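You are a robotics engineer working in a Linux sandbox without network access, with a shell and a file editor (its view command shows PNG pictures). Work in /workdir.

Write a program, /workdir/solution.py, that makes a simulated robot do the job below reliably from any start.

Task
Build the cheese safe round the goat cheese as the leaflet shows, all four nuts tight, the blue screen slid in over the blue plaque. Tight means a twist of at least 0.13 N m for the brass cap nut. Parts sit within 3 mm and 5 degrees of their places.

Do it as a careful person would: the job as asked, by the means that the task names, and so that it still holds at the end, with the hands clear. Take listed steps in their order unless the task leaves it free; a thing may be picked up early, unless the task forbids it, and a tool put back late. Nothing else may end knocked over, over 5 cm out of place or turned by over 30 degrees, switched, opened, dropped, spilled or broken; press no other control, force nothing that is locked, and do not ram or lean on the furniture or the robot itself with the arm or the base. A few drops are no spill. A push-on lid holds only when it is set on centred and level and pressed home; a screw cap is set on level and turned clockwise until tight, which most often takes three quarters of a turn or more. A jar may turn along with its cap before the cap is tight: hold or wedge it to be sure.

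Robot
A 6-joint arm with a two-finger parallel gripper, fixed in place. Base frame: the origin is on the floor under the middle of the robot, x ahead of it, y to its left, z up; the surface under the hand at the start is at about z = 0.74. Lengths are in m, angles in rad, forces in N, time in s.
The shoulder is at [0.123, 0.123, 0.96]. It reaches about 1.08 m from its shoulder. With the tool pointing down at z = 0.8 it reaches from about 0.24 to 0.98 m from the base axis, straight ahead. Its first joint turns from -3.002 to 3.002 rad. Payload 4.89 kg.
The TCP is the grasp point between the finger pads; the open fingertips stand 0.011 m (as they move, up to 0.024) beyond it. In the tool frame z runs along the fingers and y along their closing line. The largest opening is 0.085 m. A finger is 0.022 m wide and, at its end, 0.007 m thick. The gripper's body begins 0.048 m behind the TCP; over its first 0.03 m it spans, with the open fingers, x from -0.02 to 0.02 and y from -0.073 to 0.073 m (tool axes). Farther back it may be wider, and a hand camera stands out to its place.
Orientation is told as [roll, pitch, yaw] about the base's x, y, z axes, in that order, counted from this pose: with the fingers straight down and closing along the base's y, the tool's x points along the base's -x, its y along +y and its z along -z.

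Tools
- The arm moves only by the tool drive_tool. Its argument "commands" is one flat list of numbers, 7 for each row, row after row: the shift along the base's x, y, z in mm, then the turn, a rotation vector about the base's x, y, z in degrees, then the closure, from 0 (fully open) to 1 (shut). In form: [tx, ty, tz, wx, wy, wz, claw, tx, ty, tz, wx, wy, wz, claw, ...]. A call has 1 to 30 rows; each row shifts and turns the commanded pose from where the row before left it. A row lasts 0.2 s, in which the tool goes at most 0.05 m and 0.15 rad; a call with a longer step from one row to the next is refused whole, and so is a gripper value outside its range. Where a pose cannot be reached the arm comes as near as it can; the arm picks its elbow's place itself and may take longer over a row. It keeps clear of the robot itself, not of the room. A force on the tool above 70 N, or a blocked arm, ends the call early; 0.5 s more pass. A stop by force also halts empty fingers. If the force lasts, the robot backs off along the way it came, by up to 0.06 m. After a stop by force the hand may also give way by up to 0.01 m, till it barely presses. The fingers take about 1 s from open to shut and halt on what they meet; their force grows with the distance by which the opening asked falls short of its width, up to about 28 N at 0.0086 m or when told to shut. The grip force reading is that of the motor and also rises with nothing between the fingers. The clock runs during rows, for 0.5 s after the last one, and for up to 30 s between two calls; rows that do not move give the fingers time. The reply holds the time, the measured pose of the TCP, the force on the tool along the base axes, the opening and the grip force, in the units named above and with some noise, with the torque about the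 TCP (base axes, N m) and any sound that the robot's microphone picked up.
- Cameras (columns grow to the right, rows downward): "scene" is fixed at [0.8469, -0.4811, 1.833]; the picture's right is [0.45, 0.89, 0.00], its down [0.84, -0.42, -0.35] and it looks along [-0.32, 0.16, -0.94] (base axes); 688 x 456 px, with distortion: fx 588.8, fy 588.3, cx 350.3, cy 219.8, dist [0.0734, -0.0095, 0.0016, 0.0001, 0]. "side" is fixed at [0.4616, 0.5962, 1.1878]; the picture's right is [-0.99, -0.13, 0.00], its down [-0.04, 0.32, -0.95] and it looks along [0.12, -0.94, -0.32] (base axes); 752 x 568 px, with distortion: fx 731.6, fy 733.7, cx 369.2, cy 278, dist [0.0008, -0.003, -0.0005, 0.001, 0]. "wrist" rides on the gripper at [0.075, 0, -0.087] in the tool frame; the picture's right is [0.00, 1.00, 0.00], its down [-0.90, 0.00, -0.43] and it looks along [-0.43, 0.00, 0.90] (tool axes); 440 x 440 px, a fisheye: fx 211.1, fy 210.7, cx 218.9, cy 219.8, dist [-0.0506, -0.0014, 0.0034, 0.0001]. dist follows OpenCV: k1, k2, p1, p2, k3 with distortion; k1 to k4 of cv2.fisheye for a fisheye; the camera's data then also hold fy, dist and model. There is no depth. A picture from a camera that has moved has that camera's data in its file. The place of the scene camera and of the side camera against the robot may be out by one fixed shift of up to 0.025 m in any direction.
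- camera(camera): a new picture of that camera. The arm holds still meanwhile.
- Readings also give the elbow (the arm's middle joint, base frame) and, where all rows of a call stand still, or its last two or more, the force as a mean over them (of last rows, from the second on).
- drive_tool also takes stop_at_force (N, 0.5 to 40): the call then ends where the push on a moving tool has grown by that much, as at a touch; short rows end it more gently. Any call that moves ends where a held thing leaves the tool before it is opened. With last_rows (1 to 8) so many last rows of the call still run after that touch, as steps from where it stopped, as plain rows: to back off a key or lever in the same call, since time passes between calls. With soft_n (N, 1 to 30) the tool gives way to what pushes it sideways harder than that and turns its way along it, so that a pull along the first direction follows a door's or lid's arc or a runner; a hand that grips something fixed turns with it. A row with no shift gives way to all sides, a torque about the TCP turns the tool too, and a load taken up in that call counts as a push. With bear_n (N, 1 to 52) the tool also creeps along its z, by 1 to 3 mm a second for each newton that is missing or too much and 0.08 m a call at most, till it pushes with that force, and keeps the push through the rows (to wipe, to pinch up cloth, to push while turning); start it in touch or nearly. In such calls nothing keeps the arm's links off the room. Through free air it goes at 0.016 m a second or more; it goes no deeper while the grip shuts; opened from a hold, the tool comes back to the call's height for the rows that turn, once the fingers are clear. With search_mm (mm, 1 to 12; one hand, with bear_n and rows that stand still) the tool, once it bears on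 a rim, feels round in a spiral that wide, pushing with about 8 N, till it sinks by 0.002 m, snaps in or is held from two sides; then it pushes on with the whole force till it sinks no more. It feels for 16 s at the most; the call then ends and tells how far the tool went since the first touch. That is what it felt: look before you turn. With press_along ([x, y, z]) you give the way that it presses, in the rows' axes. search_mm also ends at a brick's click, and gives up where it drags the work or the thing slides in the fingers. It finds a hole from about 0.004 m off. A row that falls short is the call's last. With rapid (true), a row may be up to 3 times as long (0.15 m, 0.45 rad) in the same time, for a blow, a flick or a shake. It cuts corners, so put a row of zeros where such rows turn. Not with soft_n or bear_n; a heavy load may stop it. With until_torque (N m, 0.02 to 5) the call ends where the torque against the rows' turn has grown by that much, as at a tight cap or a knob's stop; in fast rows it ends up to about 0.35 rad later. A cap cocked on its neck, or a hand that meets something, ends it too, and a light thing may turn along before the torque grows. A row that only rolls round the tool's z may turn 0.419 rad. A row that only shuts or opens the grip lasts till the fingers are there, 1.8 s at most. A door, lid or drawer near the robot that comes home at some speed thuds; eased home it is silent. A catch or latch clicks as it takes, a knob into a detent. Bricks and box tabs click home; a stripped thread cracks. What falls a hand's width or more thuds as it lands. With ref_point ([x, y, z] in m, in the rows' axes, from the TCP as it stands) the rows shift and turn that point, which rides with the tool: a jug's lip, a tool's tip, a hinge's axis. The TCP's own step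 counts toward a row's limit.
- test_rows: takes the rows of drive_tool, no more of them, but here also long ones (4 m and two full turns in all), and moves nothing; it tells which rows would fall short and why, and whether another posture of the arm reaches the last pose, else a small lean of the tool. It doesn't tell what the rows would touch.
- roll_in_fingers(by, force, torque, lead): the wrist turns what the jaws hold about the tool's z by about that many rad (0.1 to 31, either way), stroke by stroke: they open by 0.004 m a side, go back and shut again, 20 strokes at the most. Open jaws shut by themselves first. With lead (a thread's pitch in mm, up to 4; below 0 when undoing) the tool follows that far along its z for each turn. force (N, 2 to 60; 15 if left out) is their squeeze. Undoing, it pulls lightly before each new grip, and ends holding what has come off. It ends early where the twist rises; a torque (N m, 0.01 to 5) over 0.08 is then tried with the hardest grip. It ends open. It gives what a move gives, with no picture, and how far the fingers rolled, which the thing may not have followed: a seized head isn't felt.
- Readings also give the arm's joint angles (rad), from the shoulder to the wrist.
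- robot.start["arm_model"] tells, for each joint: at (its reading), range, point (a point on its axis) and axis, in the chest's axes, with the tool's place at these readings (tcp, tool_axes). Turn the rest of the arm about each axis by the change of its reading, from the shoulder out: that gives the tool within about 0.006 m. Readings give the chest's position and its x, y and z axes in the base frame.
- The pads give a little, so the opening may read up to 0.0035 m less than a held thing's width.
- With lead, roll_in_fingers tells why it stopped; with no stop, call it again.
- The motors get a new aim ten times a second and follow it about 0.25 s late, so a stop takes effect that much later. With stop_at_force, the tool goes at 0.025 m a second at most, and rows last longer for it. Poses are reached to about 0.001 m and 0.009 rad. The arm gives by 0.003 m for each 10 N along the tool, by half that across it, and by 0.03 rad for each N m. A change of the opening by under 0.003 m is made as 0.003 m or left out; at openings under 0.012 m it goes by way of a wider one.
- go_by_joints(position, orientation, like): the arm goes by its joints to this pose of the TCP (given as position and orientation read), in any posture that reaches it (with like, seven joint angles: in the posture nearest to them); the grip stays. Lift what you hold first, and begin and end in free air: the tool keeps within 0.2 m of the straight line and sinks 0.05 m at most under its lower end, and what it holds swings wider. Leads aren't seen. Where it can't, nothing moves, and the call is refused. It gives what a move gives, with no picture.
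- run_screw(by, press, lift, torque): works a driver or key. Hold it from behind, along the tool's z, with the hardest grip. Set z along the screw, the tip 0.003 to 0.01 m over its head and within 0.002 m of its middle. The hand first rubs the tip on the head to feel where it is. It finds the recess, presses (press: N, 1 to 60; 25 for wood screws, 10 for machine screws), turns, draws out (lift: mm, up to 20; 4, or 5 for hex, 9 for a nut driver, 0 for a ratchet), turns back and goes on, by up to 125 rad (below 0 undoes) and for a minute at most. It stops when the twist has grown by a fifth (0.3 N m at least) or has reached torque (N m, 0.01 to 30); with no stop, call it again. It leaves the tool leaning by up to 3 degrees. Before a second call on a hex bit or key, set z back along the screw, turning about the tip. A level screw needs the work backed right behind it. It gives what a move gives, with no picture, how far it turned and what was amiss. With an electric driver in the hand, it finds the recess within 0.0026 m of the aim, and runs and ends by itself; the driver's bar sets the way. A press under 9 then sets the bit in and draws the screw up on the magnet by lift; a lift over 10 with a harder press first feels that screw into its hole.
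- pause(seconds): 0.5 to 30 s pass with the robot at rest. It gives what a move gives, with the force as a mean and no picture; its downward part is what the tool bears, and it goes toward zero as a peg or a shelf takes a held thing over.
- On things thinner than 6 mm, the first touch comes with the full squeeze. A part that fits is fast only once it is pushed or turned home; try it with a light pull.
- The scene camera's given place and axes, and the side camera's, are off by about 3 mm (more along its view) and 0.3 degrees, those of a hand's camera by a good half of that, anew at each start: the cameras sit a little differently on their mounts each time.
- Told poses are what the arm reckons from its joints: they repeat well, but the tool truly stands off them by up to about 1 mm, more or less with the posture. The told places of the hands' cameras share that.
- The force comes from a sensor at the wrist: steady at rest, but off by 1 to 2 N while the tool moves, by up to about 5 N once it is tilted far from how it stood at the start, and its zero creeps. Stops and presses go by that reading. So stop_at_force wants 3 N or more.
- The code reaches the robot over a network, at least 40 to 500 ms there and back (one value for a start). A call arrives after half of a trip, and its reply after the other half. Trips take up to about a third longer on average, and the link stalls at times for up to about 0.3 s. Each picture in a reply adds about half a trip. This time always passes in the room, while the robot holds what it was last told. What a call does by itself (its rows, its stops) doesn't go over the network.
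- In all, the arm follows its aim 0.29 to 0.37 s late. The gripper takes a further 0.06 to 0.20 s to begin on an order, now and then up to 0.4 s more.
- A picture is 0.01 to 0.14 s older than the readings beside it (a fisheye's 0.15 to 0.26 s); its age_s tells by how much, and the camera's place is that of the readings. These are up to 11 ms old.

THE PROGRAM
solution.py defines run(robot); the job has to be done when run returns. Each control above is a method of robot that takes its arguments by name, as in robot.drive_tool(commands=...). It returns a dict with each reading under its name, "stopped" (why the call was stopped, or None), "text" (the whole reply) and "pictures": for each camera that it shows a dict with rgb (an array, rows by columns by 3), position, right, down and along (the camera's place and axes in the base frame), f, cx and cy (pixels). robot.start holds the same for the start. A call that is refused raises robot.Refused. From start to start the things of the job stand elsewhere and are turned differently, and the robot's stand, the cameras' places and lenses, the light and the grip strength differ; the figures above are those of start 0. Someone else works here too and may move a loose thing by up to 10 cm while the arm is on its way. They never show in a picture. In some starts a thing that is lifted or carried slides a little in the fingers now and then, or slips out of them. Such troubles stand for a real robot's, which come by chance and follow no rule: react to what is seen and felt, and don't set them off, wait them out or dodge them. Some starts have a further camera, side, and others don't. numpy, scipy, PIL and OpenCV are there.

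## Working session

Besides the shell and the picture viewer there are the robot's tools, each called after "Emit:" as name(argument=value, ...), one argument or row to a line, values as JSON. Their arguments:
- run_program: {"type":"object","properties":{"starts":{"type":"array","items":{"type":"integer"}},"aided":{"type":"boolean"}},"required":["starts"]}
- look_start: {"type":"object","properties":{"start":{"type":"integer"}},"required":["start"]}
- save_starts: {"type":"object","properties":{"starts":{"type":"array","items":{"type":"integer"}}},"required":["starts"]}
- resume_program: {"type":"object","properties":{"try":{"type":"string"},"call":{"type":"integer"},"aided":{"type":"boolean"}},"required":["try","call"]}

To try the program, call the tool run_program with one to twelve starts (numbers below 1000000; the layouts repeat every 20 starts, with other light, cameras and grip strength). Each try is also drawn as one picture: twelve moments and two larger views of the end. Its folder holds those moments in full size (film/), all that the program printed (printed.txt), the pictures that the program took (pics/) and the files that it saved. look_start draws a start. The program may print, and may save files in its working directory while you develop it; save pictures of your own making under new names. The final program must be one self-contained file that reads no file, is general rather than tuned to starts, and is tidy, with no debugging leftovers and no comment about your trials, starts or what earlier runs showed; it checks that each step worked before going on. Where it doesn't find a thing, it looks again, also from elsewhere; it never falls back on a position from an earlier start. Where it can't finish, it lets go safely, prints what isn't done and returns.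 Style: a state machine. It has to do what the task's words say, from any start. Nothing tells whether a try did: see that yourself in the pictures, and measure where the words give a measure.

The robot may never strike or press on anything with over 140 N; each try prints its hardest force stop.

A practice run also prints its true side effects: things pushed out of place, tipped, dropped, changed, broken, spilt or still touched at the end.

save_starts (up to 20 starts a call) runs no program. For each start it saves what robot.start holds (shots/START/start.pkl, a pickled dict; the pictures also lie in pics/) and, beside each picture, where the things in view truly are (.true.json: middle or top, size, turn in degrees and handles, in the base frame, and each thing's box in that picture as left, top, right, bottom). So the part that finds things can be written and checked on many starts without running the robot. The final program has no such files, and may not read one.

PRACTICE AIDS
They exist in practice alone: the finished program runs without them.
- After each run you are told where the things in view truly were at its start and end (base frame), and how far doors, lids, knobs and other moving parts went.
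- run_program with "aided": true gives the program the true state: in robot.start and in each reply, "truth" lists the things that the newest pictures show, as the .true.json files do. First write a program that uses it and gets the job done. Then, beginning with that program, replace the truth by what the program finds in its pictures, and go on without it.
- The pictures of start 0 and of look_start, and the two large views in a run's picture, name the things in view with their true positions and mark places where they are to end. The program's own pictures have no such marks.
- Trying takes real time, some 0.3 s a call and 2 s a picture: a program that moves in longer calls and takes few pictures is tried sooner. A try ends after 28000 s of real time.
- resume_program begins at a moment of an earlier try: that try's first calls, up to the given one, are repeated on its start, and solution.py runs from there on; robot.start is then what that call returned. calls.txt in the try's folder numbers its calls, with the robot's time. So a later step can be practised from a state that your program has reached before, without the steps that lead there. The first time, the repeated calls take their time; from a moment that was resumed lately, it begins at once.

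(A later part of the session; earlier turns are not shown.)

```bash
cd /workdir; sed -n 1,390p src/70_job.py
```

```text
# ---------------------------------------------------------------- the job

State = enum.Enum('State', 'FIND_BASE CALIBRATE SURVEY FIND_PLAQUE CHOOSE LOCATE APPROACH REACH_IN DRAG GRASP LIFT SHIFT '
                           'ALIGN INSERT SLIDE_IN RELEASE FASTEN VERIFY PARK SQUARE_UP RECOVER FINISH GIVE_UP END')

HEADROOM = 0.195  # over the table; clears everything but the leaflet
TWISTS = (0.2, 0.2, 0.2, 0.175, 0.175, 0.155)  # N m asked of a nut in turn; a weak grip slips before the first
ENGAGED = 15      # rad that a nut turns at least on a well-started thread
PRESSES = ((76, 0), (10, 0), (10, 25), (10, -25))  # the fingers' opening (mm) and lean (degrees) to drag a fallen screen
JAWS = 30         # mm that they are open to reach round it
FOOTING = 0.018   # how far inside the table's edge the middle of a jutting screen stays
PATIENCE = 70     # setbacks allowed between one part and the next; one that calls for a search counts as five


class Job:
    """The state machine. Each state is a method that returns the next state."""

    def __init__(self, robot):
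        self.arm = Arm(robot)
        self.camera = HandCamera(self.arm)
        self.floor = TABLE
        self.base = self.rack = self.leaflet = self.table = None
        self.is_oriented = False
        self.loose = {part: [] for part in ORDER}   # poses of the parts that are still to be fetched
        self.fitted = {part: {} for part in ORDER}  # poses on the base, by slot
        self.part = self.where = None               # the kind in work, and where that part last stood
        self.hold = self.slot = self.seat = None    # the plan for it
        self.held = self.gripped = None             # its pose in the tool's frame, now and when it was gripped
        self.nudge = (0, 0)                         # how many mm beside its seat it is aimed
        self.turned = 0.0                           # how far the nut in work has been screwed on
        self.is_felt_home = False                   # whether it was let go only once it was felt to be on its seat
        self.setbacks = 0

    def run(self):
        state = State.FIND_BASE
        while state is not State.END:
            state = self.step(state)

    def step(self, state):
        try:
            return getattr(self, state.name.lower())()
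        except (Setback, self.arm.robot.Refused) as reason:
            return State.END if state is State.GIVE_UP else self.retry(State.RECOVER, reason)

    def retry(self, state, reason):
        """Counts a setback and goes on with this state, unless there have been too many."""
        print(f'{self.part.name if self.part else "base"}: {reason}')
        self.setbacks += 5 if state in (State.FIND_BASE, State.SURVEY) else 1
        return state if self.setbacks <= PATIENCE else State.GIVE_UP

    # ------------------------------------------------ what is known

    def fittings(self):
        """The parts put on the base, as (shape, pose) pairs."""
        return [(part.shape, self.base @ seat) for part in ORDER for seat in self.fitted[part].values()]

    def kit(self):
        """The safe, the rack and the loose parts, without the one in work."""
        rack = [] if self.rack is None else [(RACK, self.rack)]
        return [(BASE_WITH_RODS, self.base)] + self.fittings() + rack + [(part.shape, where) for part in ORDER for where in self.loose[part]]

    def obstacles(self):
        return self.kit() + ([] if self.leaflet is None else [(LEAFLET, self.leaflet)])

    def open_seats(self, part):
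        return [slot for slot in range(len(part.seats)) if slot not in self.fitted[part]]

    def on_safe(self, where):
        return np.abs((inverse(self.base) @ where)[:2, 3]).max() < 0.11

    def in_rack(self, where):
        return self.rack is not None and apart(where, self.rack) < 0.075 and is_upright(where) and where[2, 3] < self.floor + 0.02

    def inland(self, points):
        """How far these points lie inside the table's edge."""
        return (TABLE_TOP.points.max(axis=0) - np.abs(carry(inverse(self.table), points)))[..., :2].min(axis=-1)

    def leave(self, where):
        """Notes that the part in work is loose again, and is the next to be fetched."""
        self.loose[self.part].insert(0, where)
        self.where = self.held = None

    def done(self, seat):
        """Notes that the part in work is in its place."""
        self.fitted[self.part][self.slot] = seat
        self.where, self.setbacks = None, 0
        return State.CHOOSE

    def spot(self, part, views, centre, half, wanted):
        """Further parts of a kind in these views. If too few stand on the table, it also looks for fallen ones."""
        tall = [thing for thing in self.kit() if thing[0] not in (NUT, CHEESE, ROOF) or self.on_safe(thing[1])]
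        views = [view.behind(tall) for view in views]
        found = [where for where in part.find(views, centre, half, self.floor)
                 if not self.on_safe(where) and all(apart(where, known) > 0.015 for known in self.loose[part])]
        if part is self.part and (len(found) < wanted or part in RACKED):
            views = [view.behind((part.shape, where) for where in found) for view in views]
            found += part.find_fallen(views, centre, half, self.floor)[:max(wanted, 1) if part in RACKED else None]
            if part.perch:
                found[:0] = filter(self.on_safe, part.find(views, self.base[:3, 3], 0.11, self.floor + part.perch * MM))
        return found

    def track_rack(self, views):
        """Finds the rack, or finds it again near where it was, and moves the screens in it along."""
        centre, half = (self.base[:3, 3], 0.6) if self.rack is None else (self.rack[:3, 3], 0.13)
        filled = [self.rack is None or any(apart(where, rack_slot(self.rack, slot)) < 0.019 for where in filter(self.in_rack, self.loose[part]))
                  for slot, part in enumerate(RACKED)]
        rack = find_rack(views, centre, half, self.floor, filled)
        if rack is None:
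            return
        for part in set(RACKED):
            is_short = len(self.loose[part]) < len(self.open_seats(part))
            slots = [(filled[slot], rack_slot(rack, slot)) for slot in range(4) if RACKED[slot] is part]
            self.loose[part] = ([where for where in self.loose[part] if not self.in_rack(where)]
                                + [where for is_filled, where in slots if is_filled or is_short and part.stands_at(views, where)])
        self.rack = rack

    def track_safe(self, view):
        """Refines the base's pose from a view of it or of its roof. Tells whether it was seen."""
        shape, seat = (ROOF_TOP, self.fitted[ROOFS][0]) if self.fitted[ROOFS] else (BASE_TOP, np.eye(4))
        view = view.behind(thing for thing in self.fittings() if thing[0] is not ROOF)
        where, share = fit(view, shape, self.base @ seat, (3 * MM, 3 * MM, 2 * MM, 1e-6, 1e-6, 0.03), (4, 3, 2))
        if share > 0.6:
            self.base = level(*(where @ inverse(seat))[:2, 3], self.floor, yaw_of(where @ inverse(seat)))
        return share > 0.6

    def refind_safe(self):
        """Looks for the safe from above, where it was and round about."""
        view = self.look_down(self.base[:3, 3], 0.32, bearing(self.base[:3, 3]) + np.sin(2.4 * self.setbacks))
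        if self.track_safe(view):
            return
        seat = self.fitted[ROOFS].get(0)
        found = (find_base([view], self.base[:3, 3], 0.15, self.floor) if seat is None
                 else find_roof([view], self.base[:3, 3], 0.15, self.floor + seat[2, 3]))
        for where in found:
            self.base = level(*where[:2, 3], self.floor, yaw_of(self.base) + wrap(yaw_of(where) - yaw_of(self.base), QUARTER))

    # ------------------------------------------------ planning

    def effort(self, tool, opening, things):
        """How awkward it is to bring the hand straight down to a pose; infinite if that cannot be done."""
        outline = np.vstack([gripper_shape(opening * MM).points, WRIST.points])
        if not attainable(tool) or carry(tool, outline)[:, 2].min() < self.floor + 1.5 * MM:
            return np.inf
        room = 0.015
        for rise in (0, 0.03, 0.07, 0.13):
            room = min(room, room_for(shifted(tool, UP * rise), opening * MM, things, room))
            if room < 2.5 * MM:
                return np.inf
        return (0.015 - room) / (3 * MM) + abs(twist_of(tool)) / 3

    def best_seat(self, hold):
        """The effort, the slot and the seat with which the part is most easily put in, in this hold."""
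        part, things, best = self.part, self.obstacles(), (np.inf, None, None)
        for slot, turn in itertools.product(self.open_seats(part), part.symmetry):
            seat = part.seats[slot] @ level(0, 0, 0, turn)
            cost = self.effort(self.base @ seat @ hold, part.width + 10, things)
            if cost < best[0]:
                best = (cost, slot, seat)
        return best

    def plan(self, ways):
        """Settles on the cheapest of these ways to take the part, and on its seat. Tells whether there is one.

        Where no hold serves for putting it in as well, there is no seat, and the part is to be parked and gripped anew.
        """
        part, things = self.part, self.obstacles()
        best = (np.inf,)
        for cost, hold, alike in ways:
            if cost >= best[0]:
                break
            detour = 20 * is_upright(alike[0])
            pick, where = min(((self.effort(where @ hold, part.wide, things), where) for where in alike), key=lambda pair: pair[0])
            if cost + pick + detour < best[0]:
                best = (cost + pick + detour, where, hold, None, None)
            if cost + pick >= best[0] or not is_upright(where) or not is_centred(hold):
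                continue
            put, slot, seat = self.best_seat(hold)
            if cost + pick + put < best[0]:
                best = (cost + pick + put, where, hold, slot, seat)
        if best[0] < np.inf:
            self.where, self.hold, self.slot, self.seat = best[1:]
        return best[0] < np.inf

    def parking_place(self, posture, holds):
        """A pose of the part on the table, in this posture, with room for it and for the hand in these holds."""
        places = plan_grid(self.base[:3, 3], 0.6, 0.02, self.floor + 0.01).reshape(-1, 3)
        reach = np.linalg.norm(places[:, :2], axis=1)
        places, shape, things = places[(reach > 0.42) & (reach < 0.8)], self.part.shape, self.obstacles()
        room = np.minimum(distances(places, things), self.inland(places) - 0.05)
        merit = np.minimum(room, shape.radius + 0.07) - 0.1 * np.linalg.norm(places - self.arm.aim[:3, 3], axis=1)

        def cost(where):
            space = min(gap((shape, where), things, 0.06), self.inland(carry(where, shape.points)).min() - 0.03)
            if space < 0.012:
                return np.inf
            return max(self.effort(where @ hold, self.part.wide, things) for hold in holds) - space / (10 * MM)

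        for place in places[np.argsort(-merit)[self.setbacks % 4:160:4]]:
            options = [level(*place[:2], self.floor, yaw) @ posture for yaw in turns(15)]
            costs = [cost(where) + 0.5 * np.linalg.norm(turn_of(inverse(self.arm.aim) @ where @ holds[0])) for where in options]
            if min(costs) < 3:
                return options[np.argmin(costs)]
        raise Setback('there is no room to put it down')

    def hold_in_plane(self, where):
        """A pose alike and a hold by which a fallen screen can be taken by the faces of its top rail, or None."""
        part, things = self.part, self.obstacles() + [(TABLE_TOP, self.table), (STAND, np.eye(4))]

        def is_free(tools):
            return all(map(attainable, tools)) and all(room_for(tool, JAWS * MM, things, 3 * MM) >= 3 * MM for tool in tools)

        for (_, hold, alike), end in itertools.product(part.holds(np.eye(4)), part.either_end(where)):
            for turn in alike:
                tool = end @ turn @ hold
                if (tool[2, 3] > self.floor + 0.02 or self.inland(tool[:3, 3]) < 0) and is_free([tool]):
                    way_in = self.arm.route(drawn_back(tool), self.cruising_height())
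                    way_out = self.arm.route(tool, self.cruising_height() + part.shape.radius * 1.3)
                    if is_free(way_in[::-2]) and self.arm.can_follow(way_out) and self.arm.can_follow(way_in):
                        return end @ turn, hold
        return None

    def way_to_edge(self):
        """Level poses of a fallen screen's frame, clear of other things if it can be, to where its top juts over the table's edge."""
        part, step, yaws = self.part, 20 * MM, turns(10)
        length, depth = TABLE_TOP.points.max(axis=0)[:2]
        xs, ys = np.arange(-length, length, step), np.arange(FOOTING - depth, depth, step)
        places = carry(self.table, np.insert(spots(xs, ys), 2, 3 * MM, axis=1))
        blocked = (distances(places, self.obstacles()) < 10 * MM).reshape(len(xs), -1).astype(float)
        footprints = [distances(plan_grid((0, 0), 6 * step, step, 0).reshape(-1, 3), [(part.shape, level(0, 0, 0, yaw) @ ON_FRAME)]) < 0 for yaw in yaws]
        costs = 1 + 12 * np.dstack([ndimage.correlate(blocked, mask.reshape(13, 13).astype(float), mode='constant') for mask in footprints])
        costs += (np.clip(0.06 - self.inland(places), 0, 1) * 200 + 1000 * (np.linalg.norm(places[:, :2], axis=1) > 0.9)).reshape(len(xs), -1, 1)
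        cells = np.arange(costs.size).reshape(costs.shape)
        frames = [inverse(self.table) @ end @ inverse(ON_FRAME) for end in part.either_end(self.where)]
        starts = {cells[np.abs(xs - frame[0, 3]).argmin(), np.abs(ys - frame[1, 3]).argmin(), np.abs(wrap(yaws - yaw_of(frame))).argmin()]:
                  self.table @ level(*frame[:2, 3], 3 * MM, yaw_of(frame)) for frame in frames}
        totals, before = cheapest_ways(costs, list(starts))

        def pose_of(cell):
            i, j, k = np.unravel_index(cell, costs.shape)
            return self.table @ level(xs[i], ys[j], 3 * MM, yaws[k])

        for goal in sorted(cells[3:-3:2, 0, np.abs(wrap(yaws)) < 35 * DEG].ravel(), key=lambda cell: totals[cell]):
            if all(self.hold_in_plane(pose_of(goal) @ level(0, 4 * MM, 0, slip * DEG) @ ON_FRAME) for slip in (0, -8, 8)):
                trail = [goal]
                while trail[0] not in starts:
                    trail.insert(0, before[trail[0]])
                return [starts[trail[0]]] + [pose_of(cell) for cell in trail[1:] or trail]
        raise Setback('there is no room for it at the edge of the table')

    def way_to_press(self, frames, height):
        """The frames through which the fingertips can press on a screen's middle, their opening and the tool's pose on the frame."""
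        things = self.obstacles()
        for spread, lean in PRESSES:
            stretch = frames if spread > JAWS else frames[:5]
            tips = pose(turn=(0, lean * DEG, 0)) @ pose((0, 0, -fingertip(spread * MM)))
            options = [(list(itertools.takewhile(np.isfinite, (self.effort(frame @ press, spread, things) for frame in stretch))), press)
                       for yaw in turns(30) for press in [tool_down((0, 0, height + (3 + abs(lean) / 5) * MM), yaw) @ tips]]
            costs, press = max(options, key=lambda option: 10 * len(option[0]) - sum(option[0]))
            if len(costs) >= 2:
                return frames[:len(costs)], spread, press
        raise Setback('the hand cannot get at it')

    # ------------------------------------------------ moving and looking

    def look(self):
        return self.camera.look()

    def room_at(self, tool, things):
        """How near the arm, the hand and its load come to these things, up to 3 cm."""
        if self.held is None:
            return room_for(tool, WIDEST, things, 0.03)
        return min(room_for(tool, self.part.width * MM, things, 0.03), gap((self.part.shape, tool @ self.held), things))

    def near_leaflet(self, tool):
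        return self.leaflet is not None and self.room_at(tool, [(LEAFLET, self.leaflet)]) < 0.025

    def cruising_height(self):
        """The tool's height at which it and its load pass over the things on the table."""
        if self.held is None:
            return self.floor + HEADROOM + 0.025
        points = carry(self.held, self.part.shape.points)
        hanging = points[:, 2] if self.part is ROOFS else np.linalg.norm(points, axis=1)
        return self.floor + HEADROOM + hanging.max()

    def travel(self, goal):
        height = self.cruising_height()
        poses = self.arm.route(goal, height)
        if any(self.near_leaflet(tool) for tool in poses if tool[2, 3] > height - MM):
            poses = self.arm.route(goal, height + 0.11)
        self.arm.follow(poses)

    def skim(self, goal):
        """Carries the part at the goal's height where that way is clear, so that it would not fall far."""
        poses, things = self.arm.route(goal, goal[2, 3]), self.obstacles()
        needed = min(0.015, self.room_at(self.arm.aim, things), self.room_at(goal, things)) - MM
        if all(attainable(tool) and self.room_at(tool, things) > needed for tool in poses):
            self.arm.follow(poses)
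        else:
            self.travel(goal)

    def look_down(self, place, height, yaw=None):
        """A picture from over a place, with the tool at least this high over the table."""
        swing = swing_at(place)
        twist = np.clip(wrap(swing - (bearing(place) if yaw is None else yaw)), -2.6, 2.6)
        tool = tool_down((place[0], place[1], self.floor + height), swing - twist)
        while self.near_leaflet(within_reach(tool)):
            tool = shifted(tool, UP * 0.03)
        with contextlib.suppress(OutOfReach):
            self.travel(tool)
        return self.look()

    def look_at(self, place, height, yaw):
        """A picture from nearly straight over a place, with the hand beside it."""
        return self.look_down(place + 0.03 * heading(yaw), height, yaw)

    # ------------------------------------------------ the part in the hand

    def holding(self):
        askew = 8 * (self.part is NUTS and not is_upright(self.where))
        return self.arm.is_squeezing and -2.5 < self.arm.opening / MM - self.part.width < 2.5 + askew

    def check_hold(self, view):
        """Updates the part's pose in the hand. Tells whether it is still held well enough to be put in."""
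        if not self.holding():
            raise Setback('it has left the fingers')
        if self.part.is_watched:
            self.held = fit_held(view, self.part.seen_held, self.held, self.part.bite * MM)
        change = self.held @ inverse(self.gripped)
        return np.linalg.norm(change[:3, 3]) < self.part.leeway * MM and np.linalg.norm(turn_of(change)) < 5 * DEG

    def tool_at(self, height):
        """The tool's pose that has the held part this many mm over its seat."""
        return self.base @ self.seat @ level(*np.multiply((*self.nudge, height), MM)) @ inverse(self.held)

    def height(self):
        """How many mm the held part is over its seat."""
        return (inverse(self.base @ self.seat) @ self.arm.told @ self.held)[2, 3] / MM

    def aim_at(self, height):
        self.arm.settle(self.tool_at(height), self.held[:3, 3])

    def track_past_load(self, view):
        return self.track_safe(view.behind([(self.part.shape, view.tool @ self.held)]))

    def measure(self):
        """Looks at the held part and at the safe. Tells whether the hold is good and whether the safe was seen."""
        view = self.look()
        return self.check_hold(view), self.track_past_load(view) or self.part is ROOFS

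    def lower(self):
        """Goes straight down until the part touches, slowly where it may. Tells whether it is on its seat."""
        for mark, step in ((self.part.entry - 17, 1), (8, 3), (-5, 1)):
            if -5 <= mark < self.height() - 1:
                if not self.arm.creep(shifted(self.arm.aim, UP * (mark - self.height()) * MM), 3.5, step * MM):
                    break
        if not self.holding():
            raise Setback('it has left the fingers')
        return self.height() < self.part.seated

    def back_off(self, height):
        """Rises to a height over the seat, looks at the part and the safe again and aims anew."""
        self.arm.rise((height - self.height()) * MM)
        self.measure()
        self.aim_at(max(height, self.height()))

    def let_go(self, opening):
        self.arm.grip(opening * MM)
        self.held = None
        if is_tipped(self.arm.aim):
            self.arm.move(drawn_back(self.arm.aim), 0.015)
        self.arm.rise(0.04)

    def close_in(self):
        """Goes the last way to the hold, minding a touch. Returns the next state."""
        if self.arm.creep(self.where @ self.hold, 6, 5 * MM):
            return State.GRASP
        self.let_go(max(self.part.wide, self.arm.opening / MM))
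        self.leave(self.where)
        return self.retry(State.SURVEY, 'the fingers met something')

    def set_down(self):
        """Brings the held part to rest on the table, still in the fingers. Returns its pose."""
        arm, rest = self.arm, self.where
        if self.part in RACKED:
            return self.stand_on_rack()
        if self.seat is not None and apart(arm.aim @ self.held, rest) < 0.03 and not self.on_safe(rest):
            arm.move(shifted(rest @ inverse(self.held), UP * max((arm.aim @ self.held - rest)[2, 3], 0.01)), 0.005)
        else:
```

```bash
cd /workdir; sed -n 391,760p src/70_job.py
```

```text
            if is_upright(rest) or np.allclose(self.hold, self.part.slanting_hold()):
                rest = self.parking_place(np.eye(4), [inverse(self.held)])
            elif is_tipped(lying(self.part.shape) @ self.hold):
                rest = self.parking_place(lying(self.part.shape, tilt_of(rest)), [inverse(self.held)])
            else:
                rest = self.parking_place(lying(self.part.shape), [inverse(self.held), self.part.slanting_hold()])
            self.skim(shifted(rest @ inverse(self.held), UP * (0.03 + self.part.shape.radius / 2)))
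            self.check_hold(self.look())
            arm.move(shifted(rest @ inverse(self.held), UP * 0.02), 0.01)
        arm.creep(shifted(rest @ inverse(self.held), UP * -6 * MM), 4, 1.5 * MM)
        return rest

    def stand_on_rack(self):
        """Stands a screen on top of the rack. Held off its middle, it comes down slantwise, which turns it square if it has sagged."""
        arm = self.arm
        rest = min((self.rack @ level(0, -38 * MM, 32 * MM, turn) for turn in (0, np.pi)),
                   key=lambda option: abs(twist_of(option @ inverse(self.held)) - twist_of(arm.aim)) + 9 * (not attainable(option @ inverse(self.held))))
        tool, slant = rest @ inverse(self.held), UP + rest[:3, 0] * (not is_centred(inverse(self.held)))
        start = shifted(tool, slant * 0.045)
        self.skim(start)
        arm.creep(shifted(tool, slant * -8 * MM), 4, 2 * MM)
        return level(*(arm.told @ self.held)[:2, 3], rest[2, 3], yaw_of(rest))

    def seen_at(self, view):
        """The part's pose from its seat, or None if the view does not show it there."""
        part, seat = self.part, self.base @ self.seat
        spreads = (3 * MM, 3 * MM, 1e-6) if part is CHEESES else (0.7 * MM, 0.7 * MM, 4 * MM)
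        fits = [fit(view.behind(self.fittings()), part.seen_held, seat @ level(0, 0, z * MM), (*spreads, 1e-6, 1e-6, 0.01), (4, 3, 2))
                for z in ((0,) if part in (CHEESES, NUTS) else (0, 8, 16, 24))]
        where, share = max(fits, key=lambda pair: pair[1] - pair[0][2, 3] * 5)
        return inverse(seat) @ where if share > 0.6 else None

    # ------------------------------------------------ states

    def find_base(self):
        for station in [self.arm.aim[:3, 3]] + [0.6 * heading(angle) for angle in (-0.6, 0.1, -1.2, 0.7)]:
            for self.base in find_base([self.look_down(station, 0.38)], station, 0.6, self.floor):
                return State.CALIBRATE
        return State.GIVE_UP

    def calibrate(self):
        """Measures the base, the table's height and the hand camera's place on the tool."""
        centre = self.base[:3, 3]
        self.travel(tool_down(centre + UP * 0.32, bearing(centre)))
        shots = [self.camera.shoot()]
        for base in find_base([self.camera.develop(*shots[0])], centre, 0.15, self.floor):
            for twist in (135, 45, -45, -135):
                self.arm.follow(self.arm.route(tool_down(base[:3, 3] + UP * 0.19, swing_at(base[:3, 3]) - twist * DEG), 0))
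                shots.append(self.camera.shoot())
            mount, base, share = calibrate([self.camera.develop(*shot) for shot in shots], base)
            if share > 0.8:
                self.camera.mount, self.base, self.floor, self.is_oriented = mount, base, base[2, 3], False
                return State.SURVEY
        return self.retry(State.FIND_BASE, 'its pictures do not agree')

    def survey(self):
        """Looks over the table, from more places if something is missing or an earlier search was in vain."""
        centre, views = self.base[:3, 3], []
        radius = np.clip(np.linalg.norm(centre[:2]) + 0.1, 0.55, 0.72)
        middle = bearing(centre) + 0.12 * np.sin(2.4 * self.setbacks)
        wanted = {part: len(self.open_seats(part)) for part in ORDER if self.open_seats(part)}
        for outward, sweep in ((0, (0.55, 0, -0.55)), (-0.13, (-0.9, -0.3, 0.3, 0.9)), (0.13, (0.8, 0.3, -0.3, -0.8))):
            views += [self.look_down((radius + outward) * heading(middle + turn), 0.38) for turn in sweep]
            if self.leaflet is None:
                self.leaflet = find_leaflet(views, centre + 0.3 * heading(bearing(centre)), 0.35, self.floor)
            self.track_rack(views)
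            for part in wanted:
                self.loose[part] = [where for where in self.loose[part] if part in RACKED and is_upright(where)]
                self.loose[part] += self.spot(part, views, centre, 0.65, wanted[part] - len(self.loose[part]))
            if self.setbacks < 10 and all(len(self.loose[part]) >= count for part, count in wanted.items()):
                break
        if self.table is None:
            self.table = find_table(views, centre, self.floor)
        return State.CHOOSE if self.is_oriented else State.FIND_PLAQUE

    def find_plaque(self):
        """Turns the base's frame so that the plaque lies on its -y side."""
        sides = [self.base @ level(0, 0, 0, k * QUARTER) for k in range(4)]
        possible = []
        for side in sorted(sides, key=lambda side: side[:2, 1] @ self.base[:2, 3], reverse=True):
            view = self.look_down(carry(side, (0, -0.15, 0)), 0.225, yaw_of(side) + QUARTER)
            mark = plaque_mark(view.behind(self.obstacles()[1:]), side)
            if mark is None or mark > 0.12:
                possible.append(side)
            if mark is not None and mark > 0.3:
                possible = [side]
                break
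        if len(possible) != 1:
            return self.retry(State.FIND_BASE, 'its plaque is not seen')
        self.base, self.is_oriented = possible[0], True
        return State.CHOOSE

    def choose(self):
        self.part = next((part for part in ORDER if self.open_seats(part)), None)
        if self.part is None:
            return State.FINISH
        return State.LOCATE if self.loose[self.part] else self.retry(State.SURVEY, 'none is seen')

    def locate(self):
        """Looks at the next part from above, and round about in case it has been moved. A fallen screen is looked at from two places."""
        part, expected = self.part, self.loose[self.part][0]
        place = part.middle(expected)
        is_screen, stations = part in RACKED and is_upright(expected), [place]
        yaw = bearing(place) + (wrap(yaw_of(expected) - bearing(place), np.pi) if is_screen else 0)
        if part in RACKED and not is_screen:
            face = expected[:3, 1] * np.sign(expected[2, 1])
            stations = [place + 0.12 * face + side * heading(yaw + QUARTER) for side in (-0.05, 0.05)]
        views = [self.look_at(station, 0.32 if self.on_safe(expected) and part is ROOFS else 0.225, yaw) for station in stations]
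        if is_screen and self.in_rack(expected):
            self.track_rack(views)
        found = [self.loose[part].pop(0)] if self.loose[part] else []
        if is_screen:
            found = [part.seek(views[0], where) for where in found]
        elif part in RACKED or not self.on_safe(expected):
            found = sorted(self.spot(part, views, place, 0.13, 1), key=lambda where: np.linalg.norm(part.middle(where) - place))
        self.where = part.refine(views[0].behind(self.fittings()), found[0]) if found else None
        self.seat, self.is_felt_home = None, False
        if self.where is None:
            return self.retry(State.SURVEY, 'it is not where it was')
        return State.REACH_IN if part in RACKED and not is_upright(self.where) else State.APPROACH

    def approach(self):
        """Brings the open fingers round the part, after a last look from close by."""
        part, arm = self.part, self.arm
        if not self.plan(part.holds(self.where)):
            self.loose[part].append(self.where)
            self.where = None
            return self.retry(State.SURVEY if len(self.loose[part]) == 1 else State.LOCATE, 'the hand cannot get at it')
        arm.set_opening(part.wide * MM)
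        self.travel(shifted(self.where @ self.hold, UP * (part.bite + 20) * MM))
        exact = part.refine(self.look().behind(self.fittings()), self.where)
        if exact is None:
            self.leave(self.where)
            return self.retry(State.LOCATE, 'it has moved')
        change, self.where = inverse(self.where) @ exact, exact
        if np.linalg.norm(change[:3, 3]) > 5 * MM or np.linalg.norm(turn_of(change)) > (6 if is_upright(exact) else 15) * DEG:
            return self.retry(State.APPROACH, 'it is not as it seemed')
        return self.close_in()

    def reach_in(self):
        """Brings the open fingers round the top rail of a fallen screen, if that rail stands free."""
        found = self.hold_in_plane(self.where)
        if found is None:
            return State.DRAG
        self.where, self.hold = found
        if is_centred(self.hold):
            _, self.slot, self.seat = self.best_seat(self.hold)
        self.arm.set_opening(JAWS * MM)
        self.travel(drawn_back(self.where @ self.hold))
        return self.close_in()

    def drag(self):
        """Drags a fallen screen with the fingertips, a stretch at a time: off what it leans on, close to the edge, and over it."""
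        arm, frames = self.arm, self.way_to_edge()
        height = (self.where @ inverse(ON_FRAME))[2, 3] - frames[0][2, 3]
        frames, spread, press = self.way_to_press(frames[:5] if height > 2 * MM or len(frames) <= 5 else frames[:-2][:20], height)
        arm.set_opening(spread * MM)
        self.travel(shifted(frames[0] @ press, UP * (0.015 + height)))
        if not arm.creep(shifted(frames[0] @ press, UP * -(8 * MM + height)), 3.5, 1.5 * MM):
            press = inverse(frames[0]) @ arm.aim
            arm.bear_along([tool for a, b in zip(frames, frames[1:]) for tool in way(between, a @ press, b @ press, 0.015, eased=False)])
        self.let_go(spread + 6)
        self.leave(frames[-1] @ inverse(frames[0]) @ self.where)
        return self.retry(State.LOCATE, 'it has to be dragged to the edge of the table')

    def grasp(self):
        self.arm.grip(self.part.squeeze * MM)
        if not self.holding():
            self.let_go(self.part.wide)
            self.leave(self.where)
            return self.retry(State.LOCATE, 'the fingers missed it')
        view = self.look()
        change, miss = inverse(view.tool) @ self.where @ self.hold, self.part.miss(view, self.where)
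        self.held = self.gripped = pose((change[0, 3], 0, change[2, 3]), (0, turn_of(change)[1], 0)) @ inverse(self.hold) @ miss
        return State.LIFT

    def lift(self):
        """Lifts the part. A nut on the safe is tried with a light pull first, as it may be on its thread."""
        start = self.arm.aim
        if self.part is NUTS and self.on_safe(self.where) and not self.arm.creep(shifted(start, UP * 8 * MM), 4, MM):
            self.arm.move(start)
            self.slot = min(self.open_seats(NUTS), key=lambda slot: apart(self.base @ NUTS.seats[slot], self.where))
            self.seat = NUTS.seats[self.slot]
            return State.RELEASE
        self.turned = 0.0
        self.arm.rise(0.035, 0.012)
        if not self.check_hold(self.look()):
            return self.retry(State.PARK, 'it has slid in the fingers')
        if self.seat is not None:
            return State.ALIGN
        return State.SHIFT if self.part in RACKED and self.in_rack(self.where) else self.retry(State.PARK, 'it has to be gripped anew')

    def shift(self):
        """Moves a screen to the next slot of the rack, where the hand has room to take it by its middle."""
        arm, part = self.arm, self.part
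        goal = self.where @ level(0, np.sign(self.where[:3, 1] @ self.rack[:3, 1]) * (RACK_SLOTS[0] - RACK_SLOTS[1]) * MM, 0)
        is_free = self.in_rack(goal) and all(apart(goal, other) > 0.019 for other in self.loose[part])
        for nudge in part.nudges[:5] if is_free else ():
            tool = goal @ level(*np.multiply(nudge, MM), 0) @ inverse(self.held)
            arm.rise(0.045 - (arm.aim - tool)[2, 3], 5 * MM)
            if not arm.creep(shifted(tool, UP * 0.045), 3.5, 5 * MM):
                break
            arm.settle(shifted(tool, UP * 0.045), self.held[:3, 3])
            arm.creep(shifted(arm.aim, UP * -0.047), 3.5, 2 * MM)
            if (arm.told - tool)[2, 3] < 0.015 and self.holding():
                self.let_go(part.wide)
                self.leave(goal)
                return State.LOCATE
        raise Setback('it does not go into the next slot')

    def align(self):
        """Brings the part over its seat, close above the place where it enters."""
        self.nudge = (0, 0)
        tool = self.tool_at(0)
        if self.part is not CHEESES or apart(tool, self.arm.aim) > 0.015:
            self.travel(shifted(tool, UP * max(self.cruising_height() - tool[2, 3], (self.part.entry + 30) * MM)))
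        is_held_well, is_seen = self.measure()
        if not is_seen:
            self.refind_safe()
            return self.retry(State.ALIGN, 'the safe has moved')
        if is_held_well:
            self.arm.move(self.tool_at(self.height()), 0.01)
            is_free = self.arm.creep(self.tool_at(self.part.entry + 5), 3.5, 3 * MM)
            if not is_free and self.height() < self.part.seated:
                return State.RELEASE
            is_held_well = is_free and self.measure()[0]
        if not is_held_well:
            return self.retry(State.PARK, 'it has slid in the fingers')
        self.aim_at(self.part.entry + 5)
        return State.SLIDE_IN if self.part in RACKED or self.part is POSTS else State.INSERT

    def slide_in(self):
        """Lowers a screen into its grooves, or a post over its rod. Bearing down would shift it in the fingers, so it is tried spot by spot."""
        part = self.part
        for nudge in (*part.nudges, None):
            if self.lower():
                if self.height() > 2 and part in RACKED:
                    self.arm.creep(self.tool_at(-2), 10, MM)
                return State.RELEASE
            if part is POSTS and self.height() < part.entry - 6:
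                return State.INSERT
            if nudge is not None:
                self.nudge = nudge
                self.back_off(max(self.height() + 3, part.entry + 5))
        return self.retry(State.PARK, 'it does not go in')

    def insert(self):
        """Lowers the part to its seat; where it catches, aims anew and feels for the way in."""
        for width in (1.5, 2, 2.5, 3):
            if self.lower():
                return State.RELEASE
            self.back_off(self.height() + 3)
            if not self.lower():
                self.arm.feel_in(width)
                self.check_hold(self.look())
        return State.RELEASE if self.lower() else self.retry(State.PARK, 'it does not go in')

    def release(self):
        self.where = self.base @ self.seat
        if self.part is not NUTS:
            self.let_go(self.part.width + 12)
            self.is_felt_home = True
            return State.VERIFY
        self.arm.grip(28 * MM)
        self.held = None
        return State.FASTEN

    def fasten(self):
        """Turns the nut that sits on its stud until it is tight. One that binds at once is turned back off."""
        arm, is_tight = self.arm, False
        place = carry(self.where, NUTS.hold(0, NUTS.tips + 5.5, 0, 0)[:3, 3])
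        arm.settle(tool_down(place, yaw_of(arm.aim)), np.array([0, 0, 0.015]))
        for twist in TWISTS:
            rolled, is_tight = arm.roll(by=24, force=15, torque=twist, lead=0.8)
            self.turned += rolled
            if is_tight or not rolled:
                break
        if is_tight and self.turned < ENGAGED:
            arm.roll(by=-self.turned - 6, force=30, lead=-0.8)
        self.let_go(28)
        if not is_tight or self.turned < ENGAGED:
            return State.VERIFY
        self.track_safe(self.look_at(self.base[:3, 3], 0.26, yaw_of(arm.aim)).behind([(NUT, self.where)]))
        return self.done(self.seat)

    def verify(self):
        """Looks whether the part is in its place, from further sides if need be. A look alone does not do for a post or a nut."""
        part, yaw = self.part, yaw_of(self.arm.aim)
        seat, off = self.base @ self.seat, None
        for place, turn in ((self.base[:3, 3], 0), (seat[:3, 3], 0), (seat[:3, 3], QUARTER), (seat[:3, 3], -QUARTER)):
            view = self.look_at(place, 0.26, yaw + turn)
            if part is not ROOFS:
                self.track_safe(view.behind([(part.shape, seat)]))
            seen = self.seen_at(view)
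            off = off if seen is None else seen
            if off is not None and part.is_home(off):
                break
        self.where = None
        if off is None:
            return self.retry(State.SURVEY, 'it is not on its seat')
        if not part.is_home(off) or part in (POSTS, NUTS) and not self.is_felt_home:
            self.leave(self.base @ self.seat @ off)
            return self.retry(State.LOCATE, 'it is not home')
        return self.done(self.seat @ level(*np.clip(off[:2, 3], -0.8 * MM, 0.8 * MM), 0) if part is ROOFS else self.seat)

    def park(self):
        """Puts the held part down on the table, to be gripped anew."""
        rest = self.set_down()
        if self.part in RACKED:
            self.arm.grip(15 * MM)
            self.where, self.held = rest, None
            return State.SQUARE_UP
        self.let_go(self.part.wide)
        self.leave(rest)
        return State.LOCATE

    def square_up(self):
        """Moves the open fingers along a standing screen to a new hold, without leaving it."""
        if not self.plan([(cost, hold, [self.where]) for cost, hold, _ in self.part.holds(self.where)]):
            raise Setback('the hand cannot get at it')
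        self.arm.move(self.where @ self.hold, 0.008)
        return State.GRASP

    def recover(self):
        """Gets clear after an unforeseen stop, or after the part has left the fingers."""
        arm = self.arm
        if self.held is not None:
            if self.holding():
                return State.PARK
            under = arm.aim @ self.held
            if apart(under, self.where) > 0.03:
                self.where = level(*self.part.middle(under)[:2], self.floor, yaw_of(under))
        self.let_go(max(arm.opening / MM, self.part.width + 12 if self.part else 0))
        if not self.is_oriented:
            return State.FIND_BASE
        self.refind_safe()
        if self.where is not None and self.seat is not None and apart(self.where, self.base @ self.seat) < 0.02:
            return State.VERIFY
        if self.where is not None:
            self.leave(self.where)
        return State.CHOOSE

    def finish(self):
        self.arm.rise(0.08)
        print('The cheese safe is built.')
        return State.END

    def give_up(self):
        print('Not done: ' + ', '.join(f'{len(self.open_seats(part))} x {part.name}' for part in ORDER if self.open_seats(part)))
        if self.held is not None and self.holding():
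            self.set_down()
            self.let_go(self.part.wide)
        self.arm.rise(0.05)
        return State.END


def run(robot):
    Job(robot).run()
```

```bash
cd /workdir; cat t5.py devjob.py devshim.py x8.py x9.py; cat dev.py; cat t46.py
```

```text
from dev import *
import core
class R: 
    start={'orientation':[0,0,0],'position':[0.6,0,1]}
def load_job(run,call):
    d=pickle.loads(pickle.load(open(f'runs/{run}/states.pkl','rb'))[call]); s=Job(R)
    state,part,loose,fitted,s.arm.aim,s.arm.closure=d.pop('_'); s.camera.__dict__.update(d.pop('cam')); s.__dict__.update(d)
    s.part=None if part is None else ORDER[part]; s.loose=dict(zip(ORDER,loose)); s.fitted=dict(zip(ORDER,fitted)); return s
if __name__=='__main__':
  st=pickle.load(open('runs/025_start17/states.pkl','rb')); print([k for k in st if 430<k<445])
  for c in (438,441):
    j=load_job('025_start17',c); t=j.arm.aim; d=distances(links_of(t),j.obstacles()); print(c,six(t),np.degrees(lean_of(t)),(d*1000).round(0),(links_of(t)[6]*1000).round(0),(links_of(t)[-1]*1000).round(0))
def tp(x): return level(x['centre'][0],x['centre'][1],x['foot_top_z'][0],x['yaw']*DEG)
TRUE={'post':'grooved post','cheese':'dry goat cheese','fly screen':'fly screen','roof':'slotted roof board','nut':'brass cap nut','blue screen':'blue sliding screen'}
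def six(m): return 'None' if m is None else '(%.1f %.1f %.1f | %.0f %.0f %.0f)'%(*(m[:3,3]*1000),*(turn_of(m)*1000))
_fit=fit; SH=[]
def fit(*a,**k):
    r=_fit(*a,**k); SH.append(round(float(r[1]),2)); return r
class DevJob(Job):
    def step(s,state):
        R=s.arm.robot; R.tag=state.name+':'+(s.part.name if s.part else '')
        R.log('==',R.tag,'call',R.n,'t %.0f'%s.arm.reading['time'])
        s.dump(state); s.cur=state.name
        return super().step(state)
    def retry(s,state,reason):
        s.arm.robot.log('   RETRY',s.part and s.part.name,s.cur,'->',state.name,'#%d'%s.arm.robot.n,reason)
        if 'none is seen' in str(reason):
            s.misses=getattr(s,'misses',0)+1
            if s.misses%2==0:
                s.arm.robot.log('   SKIP',s.part.name); k=s.open_seats(s.part)[0]; s.fitted[s.part][k]=s.part.seats[k]; s.setbacks=0; return State.CHOOSE
        if s.held is not None and state is State.RECOVER and not s.holding():
            R=s.arm.robot; R.log('   DROP',s.part.name,'from',(s.arm.told@s.held)[:3,3]*1000-(0,0,740),'origin',s.where[:2,3]*1000,'base',s.base[:2,3]*1000,'t %.1f'%(s.arm.reading['time']-s.t0))
            R.camera(camera='scene'); R.log('   NOW',[(x['centre'],x['tilt']) for x in R.truth if x['name']==TRUE[s.part.name] and (x['tilt']>3 or np.linalg.norm(x['centre'][:2]-s.arm.told[:2,3])<0.06)])
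        return super().retry(state,reason)
    def dump(s,state):
        d={k:v for k,v in s.__dict__.items() if k not in('arm','camera','part','loose','fitted')}
        d['cam']={k:v for k,v in s.camera.__dict__.items() if k!='arm'}
        d['_']=(state.name,ORDER.index(s.part) if s.part else None,[s.loose[p] for p in ORDER],[s.fitted[p] for p in ORDER],s.arm.aim,s.arm.closure)
        s.arm.robot.states.setdefault(s.arm.robot.n,pickle.dumps(d))
    def restore(s,b):
        d=pickle.loads(b); state,part,loose,fitted,s.arm.aim,s.arm.closure=d.pop('_'); s.camera.__dict__.update(d.pop('cam')); s.__dict__.update(d)
        s.part=None if part is None else ORDER[part]; s.loose=dict(zip(ORDER,loose)); s.fitted=dict(zip(ORDER,fitted)); return State[state]
    def look(s):
        v=super().look(); R=s.arm.robot
        R.shots[-1].update(tool=v.tool,mount=s.camera.mount,white=s.camera.white,gripped=s.gripped,base=s.base,held=s.held,where=s.where,seat=s.seat,aim=s.arm.aim,part=s.part and s.part.name,floor=s.floor,fitted=[dict(s.fitted[p]) for p in ORDER],loose=[list(s.loose[p]) for p in ORDER],rack=s.rack,leaflet=s.leaflet)
        if s.held is not None:
            c=carry(v.tool@s.held,s.part.shape.middle); x=s.true_part(c)
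            if x is not None and isinstance(s.part,FlyScreen):
                e=v.tool[:3,:3].T@(x['centre']-c)*1000
                if np.abs(e).max()>2.5: R.log('   SCREEN OFF #%d'%R.n,e,x['tilt'])
        return v
    def true_part(s,near):
        c=[x for x in s.arm.robot.truth if x['name']==TRUE[s.part.name]]
        return min(c,key=lambda x:np.linalg.norm(np.subtract(x['centre'],near))) if c else None
    def check_hold(s,v):
        R=s.arm.robot; g=s.held; r=super().check_hold(v)
        c=carry(v.tool@s.held,s.part.shape.middle); x=s.true_part(c); s.te=None if x is None else (v.tool[:3,:3].T@(x['centre']-c)*1000,x['tilt'])
        ch=s.held@inverse(g); sl=np.linalg.norm(ch[:3,3])>0.002 or np.linalg.norm(turn_of(ch))>0.015
        if sl or (x is not None and np.abs(s.te[0]).max()>2.5 and not isinstance(s.part,FlyScreen)): R.log('   SLID' if sl else '   MISS',s.part.name,s.cur,'#%d'%R.n,six(ch),r,'true-est',s.te)
        return r
    def done(s,seat):
        if s.part.name==STOP: s.arm.robot.log('   NOTE done',s.part.name); super().done(seat); return State.END if not s.open_seats(s.part) else State.CHOOSE
        return super().done(seat)
    def track_safe(s,v):
        b0=s.base; r=super().track_safe(v); R=s.arm.robot
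        x=[x for x in R.truth if x['name']=='cheese safe base']
        R.log('   track #%d'%R.n,SH[-1],(inverse(b0)@s.base)[:3,3]*1000,'true-est',(np.array(x[0]['centre'][:2])-s.base[:2,3])*1000 if x else None)
        return r
    def lower(s):
        r=super().lower(); s.arm.robot.log('   lower',s.part.name,'%.1f'%s.height()); return r
    def seen_at(s,v):
        part,seat=s.part,s.seat; SH.clear(); r=super().seen_at(v); x=s.true_part(carry(s.base@seat,part.shape.middle))
        s.arm.robot.log('   seen',part.name,'#%d'%s.arm.robot.n,SH,six(r),'true',x and (carry(inverse(s.base@seat),x['centre'])-part.shape.middle)*1000); return r
    def lift(s):
        s.t0=s.arm.reading['time']; return super().lift()
    def survey(s):
        r=super().survey(); s.arm.robot.log('   stock',[len(s.loose[p]) for p in ORDER],s.leaflet is not None); return r
    def plan(s,ways):
        r=super().plan(ways)
        if r and (s.seat is None or abs(lean_of(s.hold)[1])>0.3): s.arm.robot.log('   plan',s.part.name,'hold x %.0f lean %.0f'%(s.hold[0,3]*1000,np.degrees(lean_of(s.hold)[1])),s.slot)
        return r
    def way_to_edge(s):
        fr=super().way_to_edge(); x=s.true_part(s.part.middle(s.where)); f=lambda f:(np.r_[(inverse(s.table)@f)[:2,3]*1000,np.degrees(yaw_of(inverse(s.table)@f))]).round()
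        s.arm.robot.log('   NOTE drag',len(fr),f(fr[0]),f(fr[-1]),'tilt %.0f'%np.degrees(tilt_of(s.where)),'true-est',x and ((x['centre']-s.part.middle(s.where))*1000,x['tilt'])); return fr
    def grasp(s):
        x=s.true_part(s.part.middle(s.where))
        if x is not None and (not is_upright(s.where) or x['tilt']>3): s.arm.robot.log('   NOTE lying true-est',(x['centre']-s.part.middle(s.where))*1000,x['tilt'],x['yaw'],'%.0f'%np.degrees(yaw_of(s.where)))
        return super().grasp()
    def travel(s,goal):
        key=s.part and (s.part.name,len(s.fitted[s.part]))
        if s.cur=='ALIGN' and key in INJECT and key not in s.__dict__.setdefault('injected',[]):
            s.injected.append(key); poses=s.arm.route(goal,s.cruising_height()); f=INJECT[key]
            if f is None: f=np.random.default_rng(int(s.base[0,3]*1e5)+len(s.injected)).uniform(0.1,0.75)
            s.arm.follow(poses[:max(1,int(f*len(poses)))]); s.arm.grip((s.part.width+8)*MM); s.arm.robot.pause(seconds=1); raise Setback('injected drop')
        super().travel(goal)
INJECT={}; STOP=None; PATIENCE=70
def run(robot):
    R=Rec(robot); R.states={}
    job=DevJob(R); state=State.FIND_BASE
    if RESUME:
        R.n=RESUME[1]; state=job.restore(pickle.load(open('/workdir/runs/%s/states.pkl'%RESUME[0],'rb'))[R.n])
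    try:
        while state is not State.END: state=job.step(state)
    finally:
        R.save(); pickle.dump(R.states,open('states.pkl','wb'))


# ================================================================ DEV
import pickle, time
np.set_printoptions(suppress=True, linewidth=200, precision=2)
class Rec:
    def __init__(s, robot):
        s.r=robot; s.start=robot.start; s.Refused=robot.Refused; s.shots=[]; s.n=0; s.last=robot.start; s.truth=list(robot.start.get('truth',[])); s.tag=''
        s.f=open('log.txt','w')
    def log(s,*a): print(*a,file=s.f,flush=True)
    def __getattr__(s,name):
        def call(**kw):
            s.n+=1
            r=getattr(s.r,name)(**kw)
            if name=='camera':
                p=dict(r['pictures'][kw['camera']]); p['name']='%d'%s.n; p['tag']=s.tag; p['read']={k:v for k,v in r.items() if k!='pictures'}; p['width']=s.last['gripper_width']; p['last']={k:v for k,v in s.last.items() if k!='pictures'}
                s.shots.append(p)
                if 'truth' in r: s.truth=r['truth']
            elif name!='test_rows':
                s.last=r
                c=kw.get('commands'); o={k:v for k,v in kw.items() if k!='commands'}
                extra=' | '.join(l for l in r['text'].split('\n') if not l.startswith(('time','position','orientation','force:','ft_torque','gripper_','joint','elbow','chest','truth','mean force')))
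                extra=extra.replace("the force on the tool changed by as much as was asked; the commanded pose now lies on the row's line, as far along as the tool got",'touch')
                s.log('  #%d'%s.n,name[:5],len(c)//7 if c else '',*o.values(),'z %.1f'%(r['position'][2]*1000),'F',r.get('mean force',r['force']),'w %.1f'%(r['gripper_width']*1000),r['gripper_force'],extra[:500])
            return r
        return call
    def save(s): pickle.dump(s.shots,open('shots.pkl','wb'))
def tp(x): return level(x['centre'][0],x['centre'][1],x['foot_top_z'][0],x['yaw']*DEG)

_print=print
def print(*a,**k):
    if k or str(a[0]).startswith(('The cheese','Not done')): _print(*a,**k)
PATIENCE=30
def _done(s,seat):
    s.arm.robot.log('   NOTE done',s.part.name); Job.done(s,seat); return State.END
DevJob.done=_done
PATIENCE=70
def _travel(s,goal):
    R=s.arm.robot
    if not hasattr(s,'nth') and s.base is not None and s.is_oriented:
        s.seed=int(abs(s.base[0,3])*1e6)%100000; s.nth=1+s.seed%2; s.drops=0
    if s.cur=='ALIGN' and s.part is POSTS and len(s.fitted[POSTS])==s.nth:
        s.drops+=1; rng=np.random.default_rng(s.seed+s.drops)
        far=goal.copy(); far[:2,3]=carry(s.base,np.r_[rng.uniform(-0.1,0.1,2),0])[:2]; far[2,3]=s.cruising_height()
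        d=heading(rng.uniform(0,6.28))*rng.uniform(0.005,0.035)
        Job.travel(s,shifted(far,-3*d))
        poses=[within_reach(shifted(far,k*d)) for k in range(-2,4)]
        rows=np.reshape(s.arm.rows(poses),(-1,7)); s.arm.set_opening(0.04); rows[3:,6]=s.arm.closure
        s.arm.reading=R.drive_tool(commands=rows.ravel().tolist()); s.arm.aim=s.arm.told; R.pause(seconds=1)
        s.dropped=True
        raise Setback('injected drop')
    Job.travel(s,goal)
DevJob.travel=_travel
def _recover(s):
    r=Job.recover(s)
    if getattr(s,'dropped',False):
        s.dropped=False
        R=s.arm.robot; R.tag='DATA%d'%s.drops; c=s.base[:3,3]
        for k in range(4):
            side=yaw_of(s.base)+k*QUARTER+0.3
            s.look_down(c+0.08*heading(side),0.25,bearing(c))
        R.log('   NOTE posts',[(np.round(carry(inverse(s.base),x['centre'])*1000).tolist(),x['tilt']) for x in R.truth if x['name']=='grooved post' and (x['tilt']>2 or np.abs(carry(inverse(s.base),x['centre'])[:2]).max()<0.11 and np.abs(np.abs(carry(inverse(s.base),x['centre'])[:2])-0.08).max()>0.004)])
        s.loose[POSTS]=s.loose[POSTS][1:] if s.loose[POSTS] and s.on_safe(s.loose[POSTS][0]) else s.loose[POSTS]
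        s.loose[POSTS]=[w for w in s.loose[POSTS] if any(x['name']=='grooved post' and x['tilt']<2 and np.linalg.norm(x['centre'][:2]-w[:2,3])<0.01 for x in R.truth) or apart(w,s.base)>0.22]
        return State.END if s.drops+s.nth>=4 or not s.loose[POSTS] else State.CHOOSE
    return r
DevJob.recover=_recover
def _survey(s):
    return State.END if getattr(s,'drops',0) else Job.survey(s)
DevJob.survey=_survey
import pickle,cv2,numpy as np,time
from core import *
from vw import load,sheet
def overlay(view,items,scale=3,crop=None):
    im=np.clip(view.rgb*190,0,255).astype(np.uint8)
    im=cv2.resize(im,None,fx=scale,fy=scale,interpolation=cv2.INTER_CUBIC)
    allp=[]
    for shape,where in items:
        e=Edges(view,shape,where)
        if not len(e.points): continue
        px,n=e.lay(inverse(view.camera)@where); allp.append(px)
        for p in px: cv2.circle(im,tuple(np.round((p+0.5)*scale-0.5).astype(int).tolist()),1,(0,255,0),-1)
    if crop and allp:
        p=np.vstack(allp); lo=np.maximum((p.min(0)-crop)*scale,0).astype(int); hi=((p.max(0)+crop)*scale).astype(int)
        im=im[lo[1]:hi[1],lo[0]:hi[0]]
    return im
def things(S):
    seen=[]
    for p in S.values():
        for x in p['read'].get('truth',[]):
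            if not any(x['name']==y['name'] and np.linalg.norm(np.subtract(x['centre'],y['centre']))<0.003 for y in seen): seen.append(x)
    return seen
def tp(x,z=None): return level(x['centre'][0],x['centre'][1],x['foot_top_z'][0] if z is None else z,x['yaw']*DEG)
def shots(run):
    import __main__
    return {p['name']:p for p in pickle.load(open(f'runs/{run}/shots.pkl','rb'))}
def view_of(p): return View(p,p['tool'] if 'tool' in p else camera_of(p)@inverse(MOUNT),p['width'],p.get('mount',MOUNT),p.get('white'))
def six(m): return '(%.1f %.1f %.1f | %.1f %.1f %.1f)'%(*(m[:3,3]*1000),*(turn_of(m)*1000))
np.set_printoptions(suppress=True,linewidth=200,precision=2)
from t5 import *
import glob,collections
cases=[]
for r in sorted(glob.glob('runs/05[0124]*')):
    S=shots(r[5:]); G=collections.defaultdict(list)
    for p in S.values():
        if p['tag'] in('DATA','DATA1','DATA2','DATA3') and 'tool' in p: G[p['tag']].append(p)
    for t,ps in G.items():
        if r[5:8] in('050','051') and t!='DATA': continue
        base=ps[-1]['base']; T=[]
        for p in ps:
            for x in p['read']['truth']:
                if x['name']=='grooved post' and not any(np.linalg.norm(np.subtract(x['centre'],y['centre']))<0.003 for y in T): T.append(x)
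        cases.append((r[5:],t,ps,T))
pickle.dump(cases,open('posts.pkl','wb')); print(len(cases))
print(cases[-1][3][-1]); print(cases[-1][2][0].keys())
sel=[c for c in cases if (c[0][-3:],c[1]) in {('400','DATA'),('414','DATA2'),('415','DATA2'),('420','DATA2'),('421','DATA2'),('418','DATA2')}]
sheet([np.ascontiguousarray(c[2][k]['rgb']) for c in sel for k in (0,2)],'v/a.png',4,400)
```

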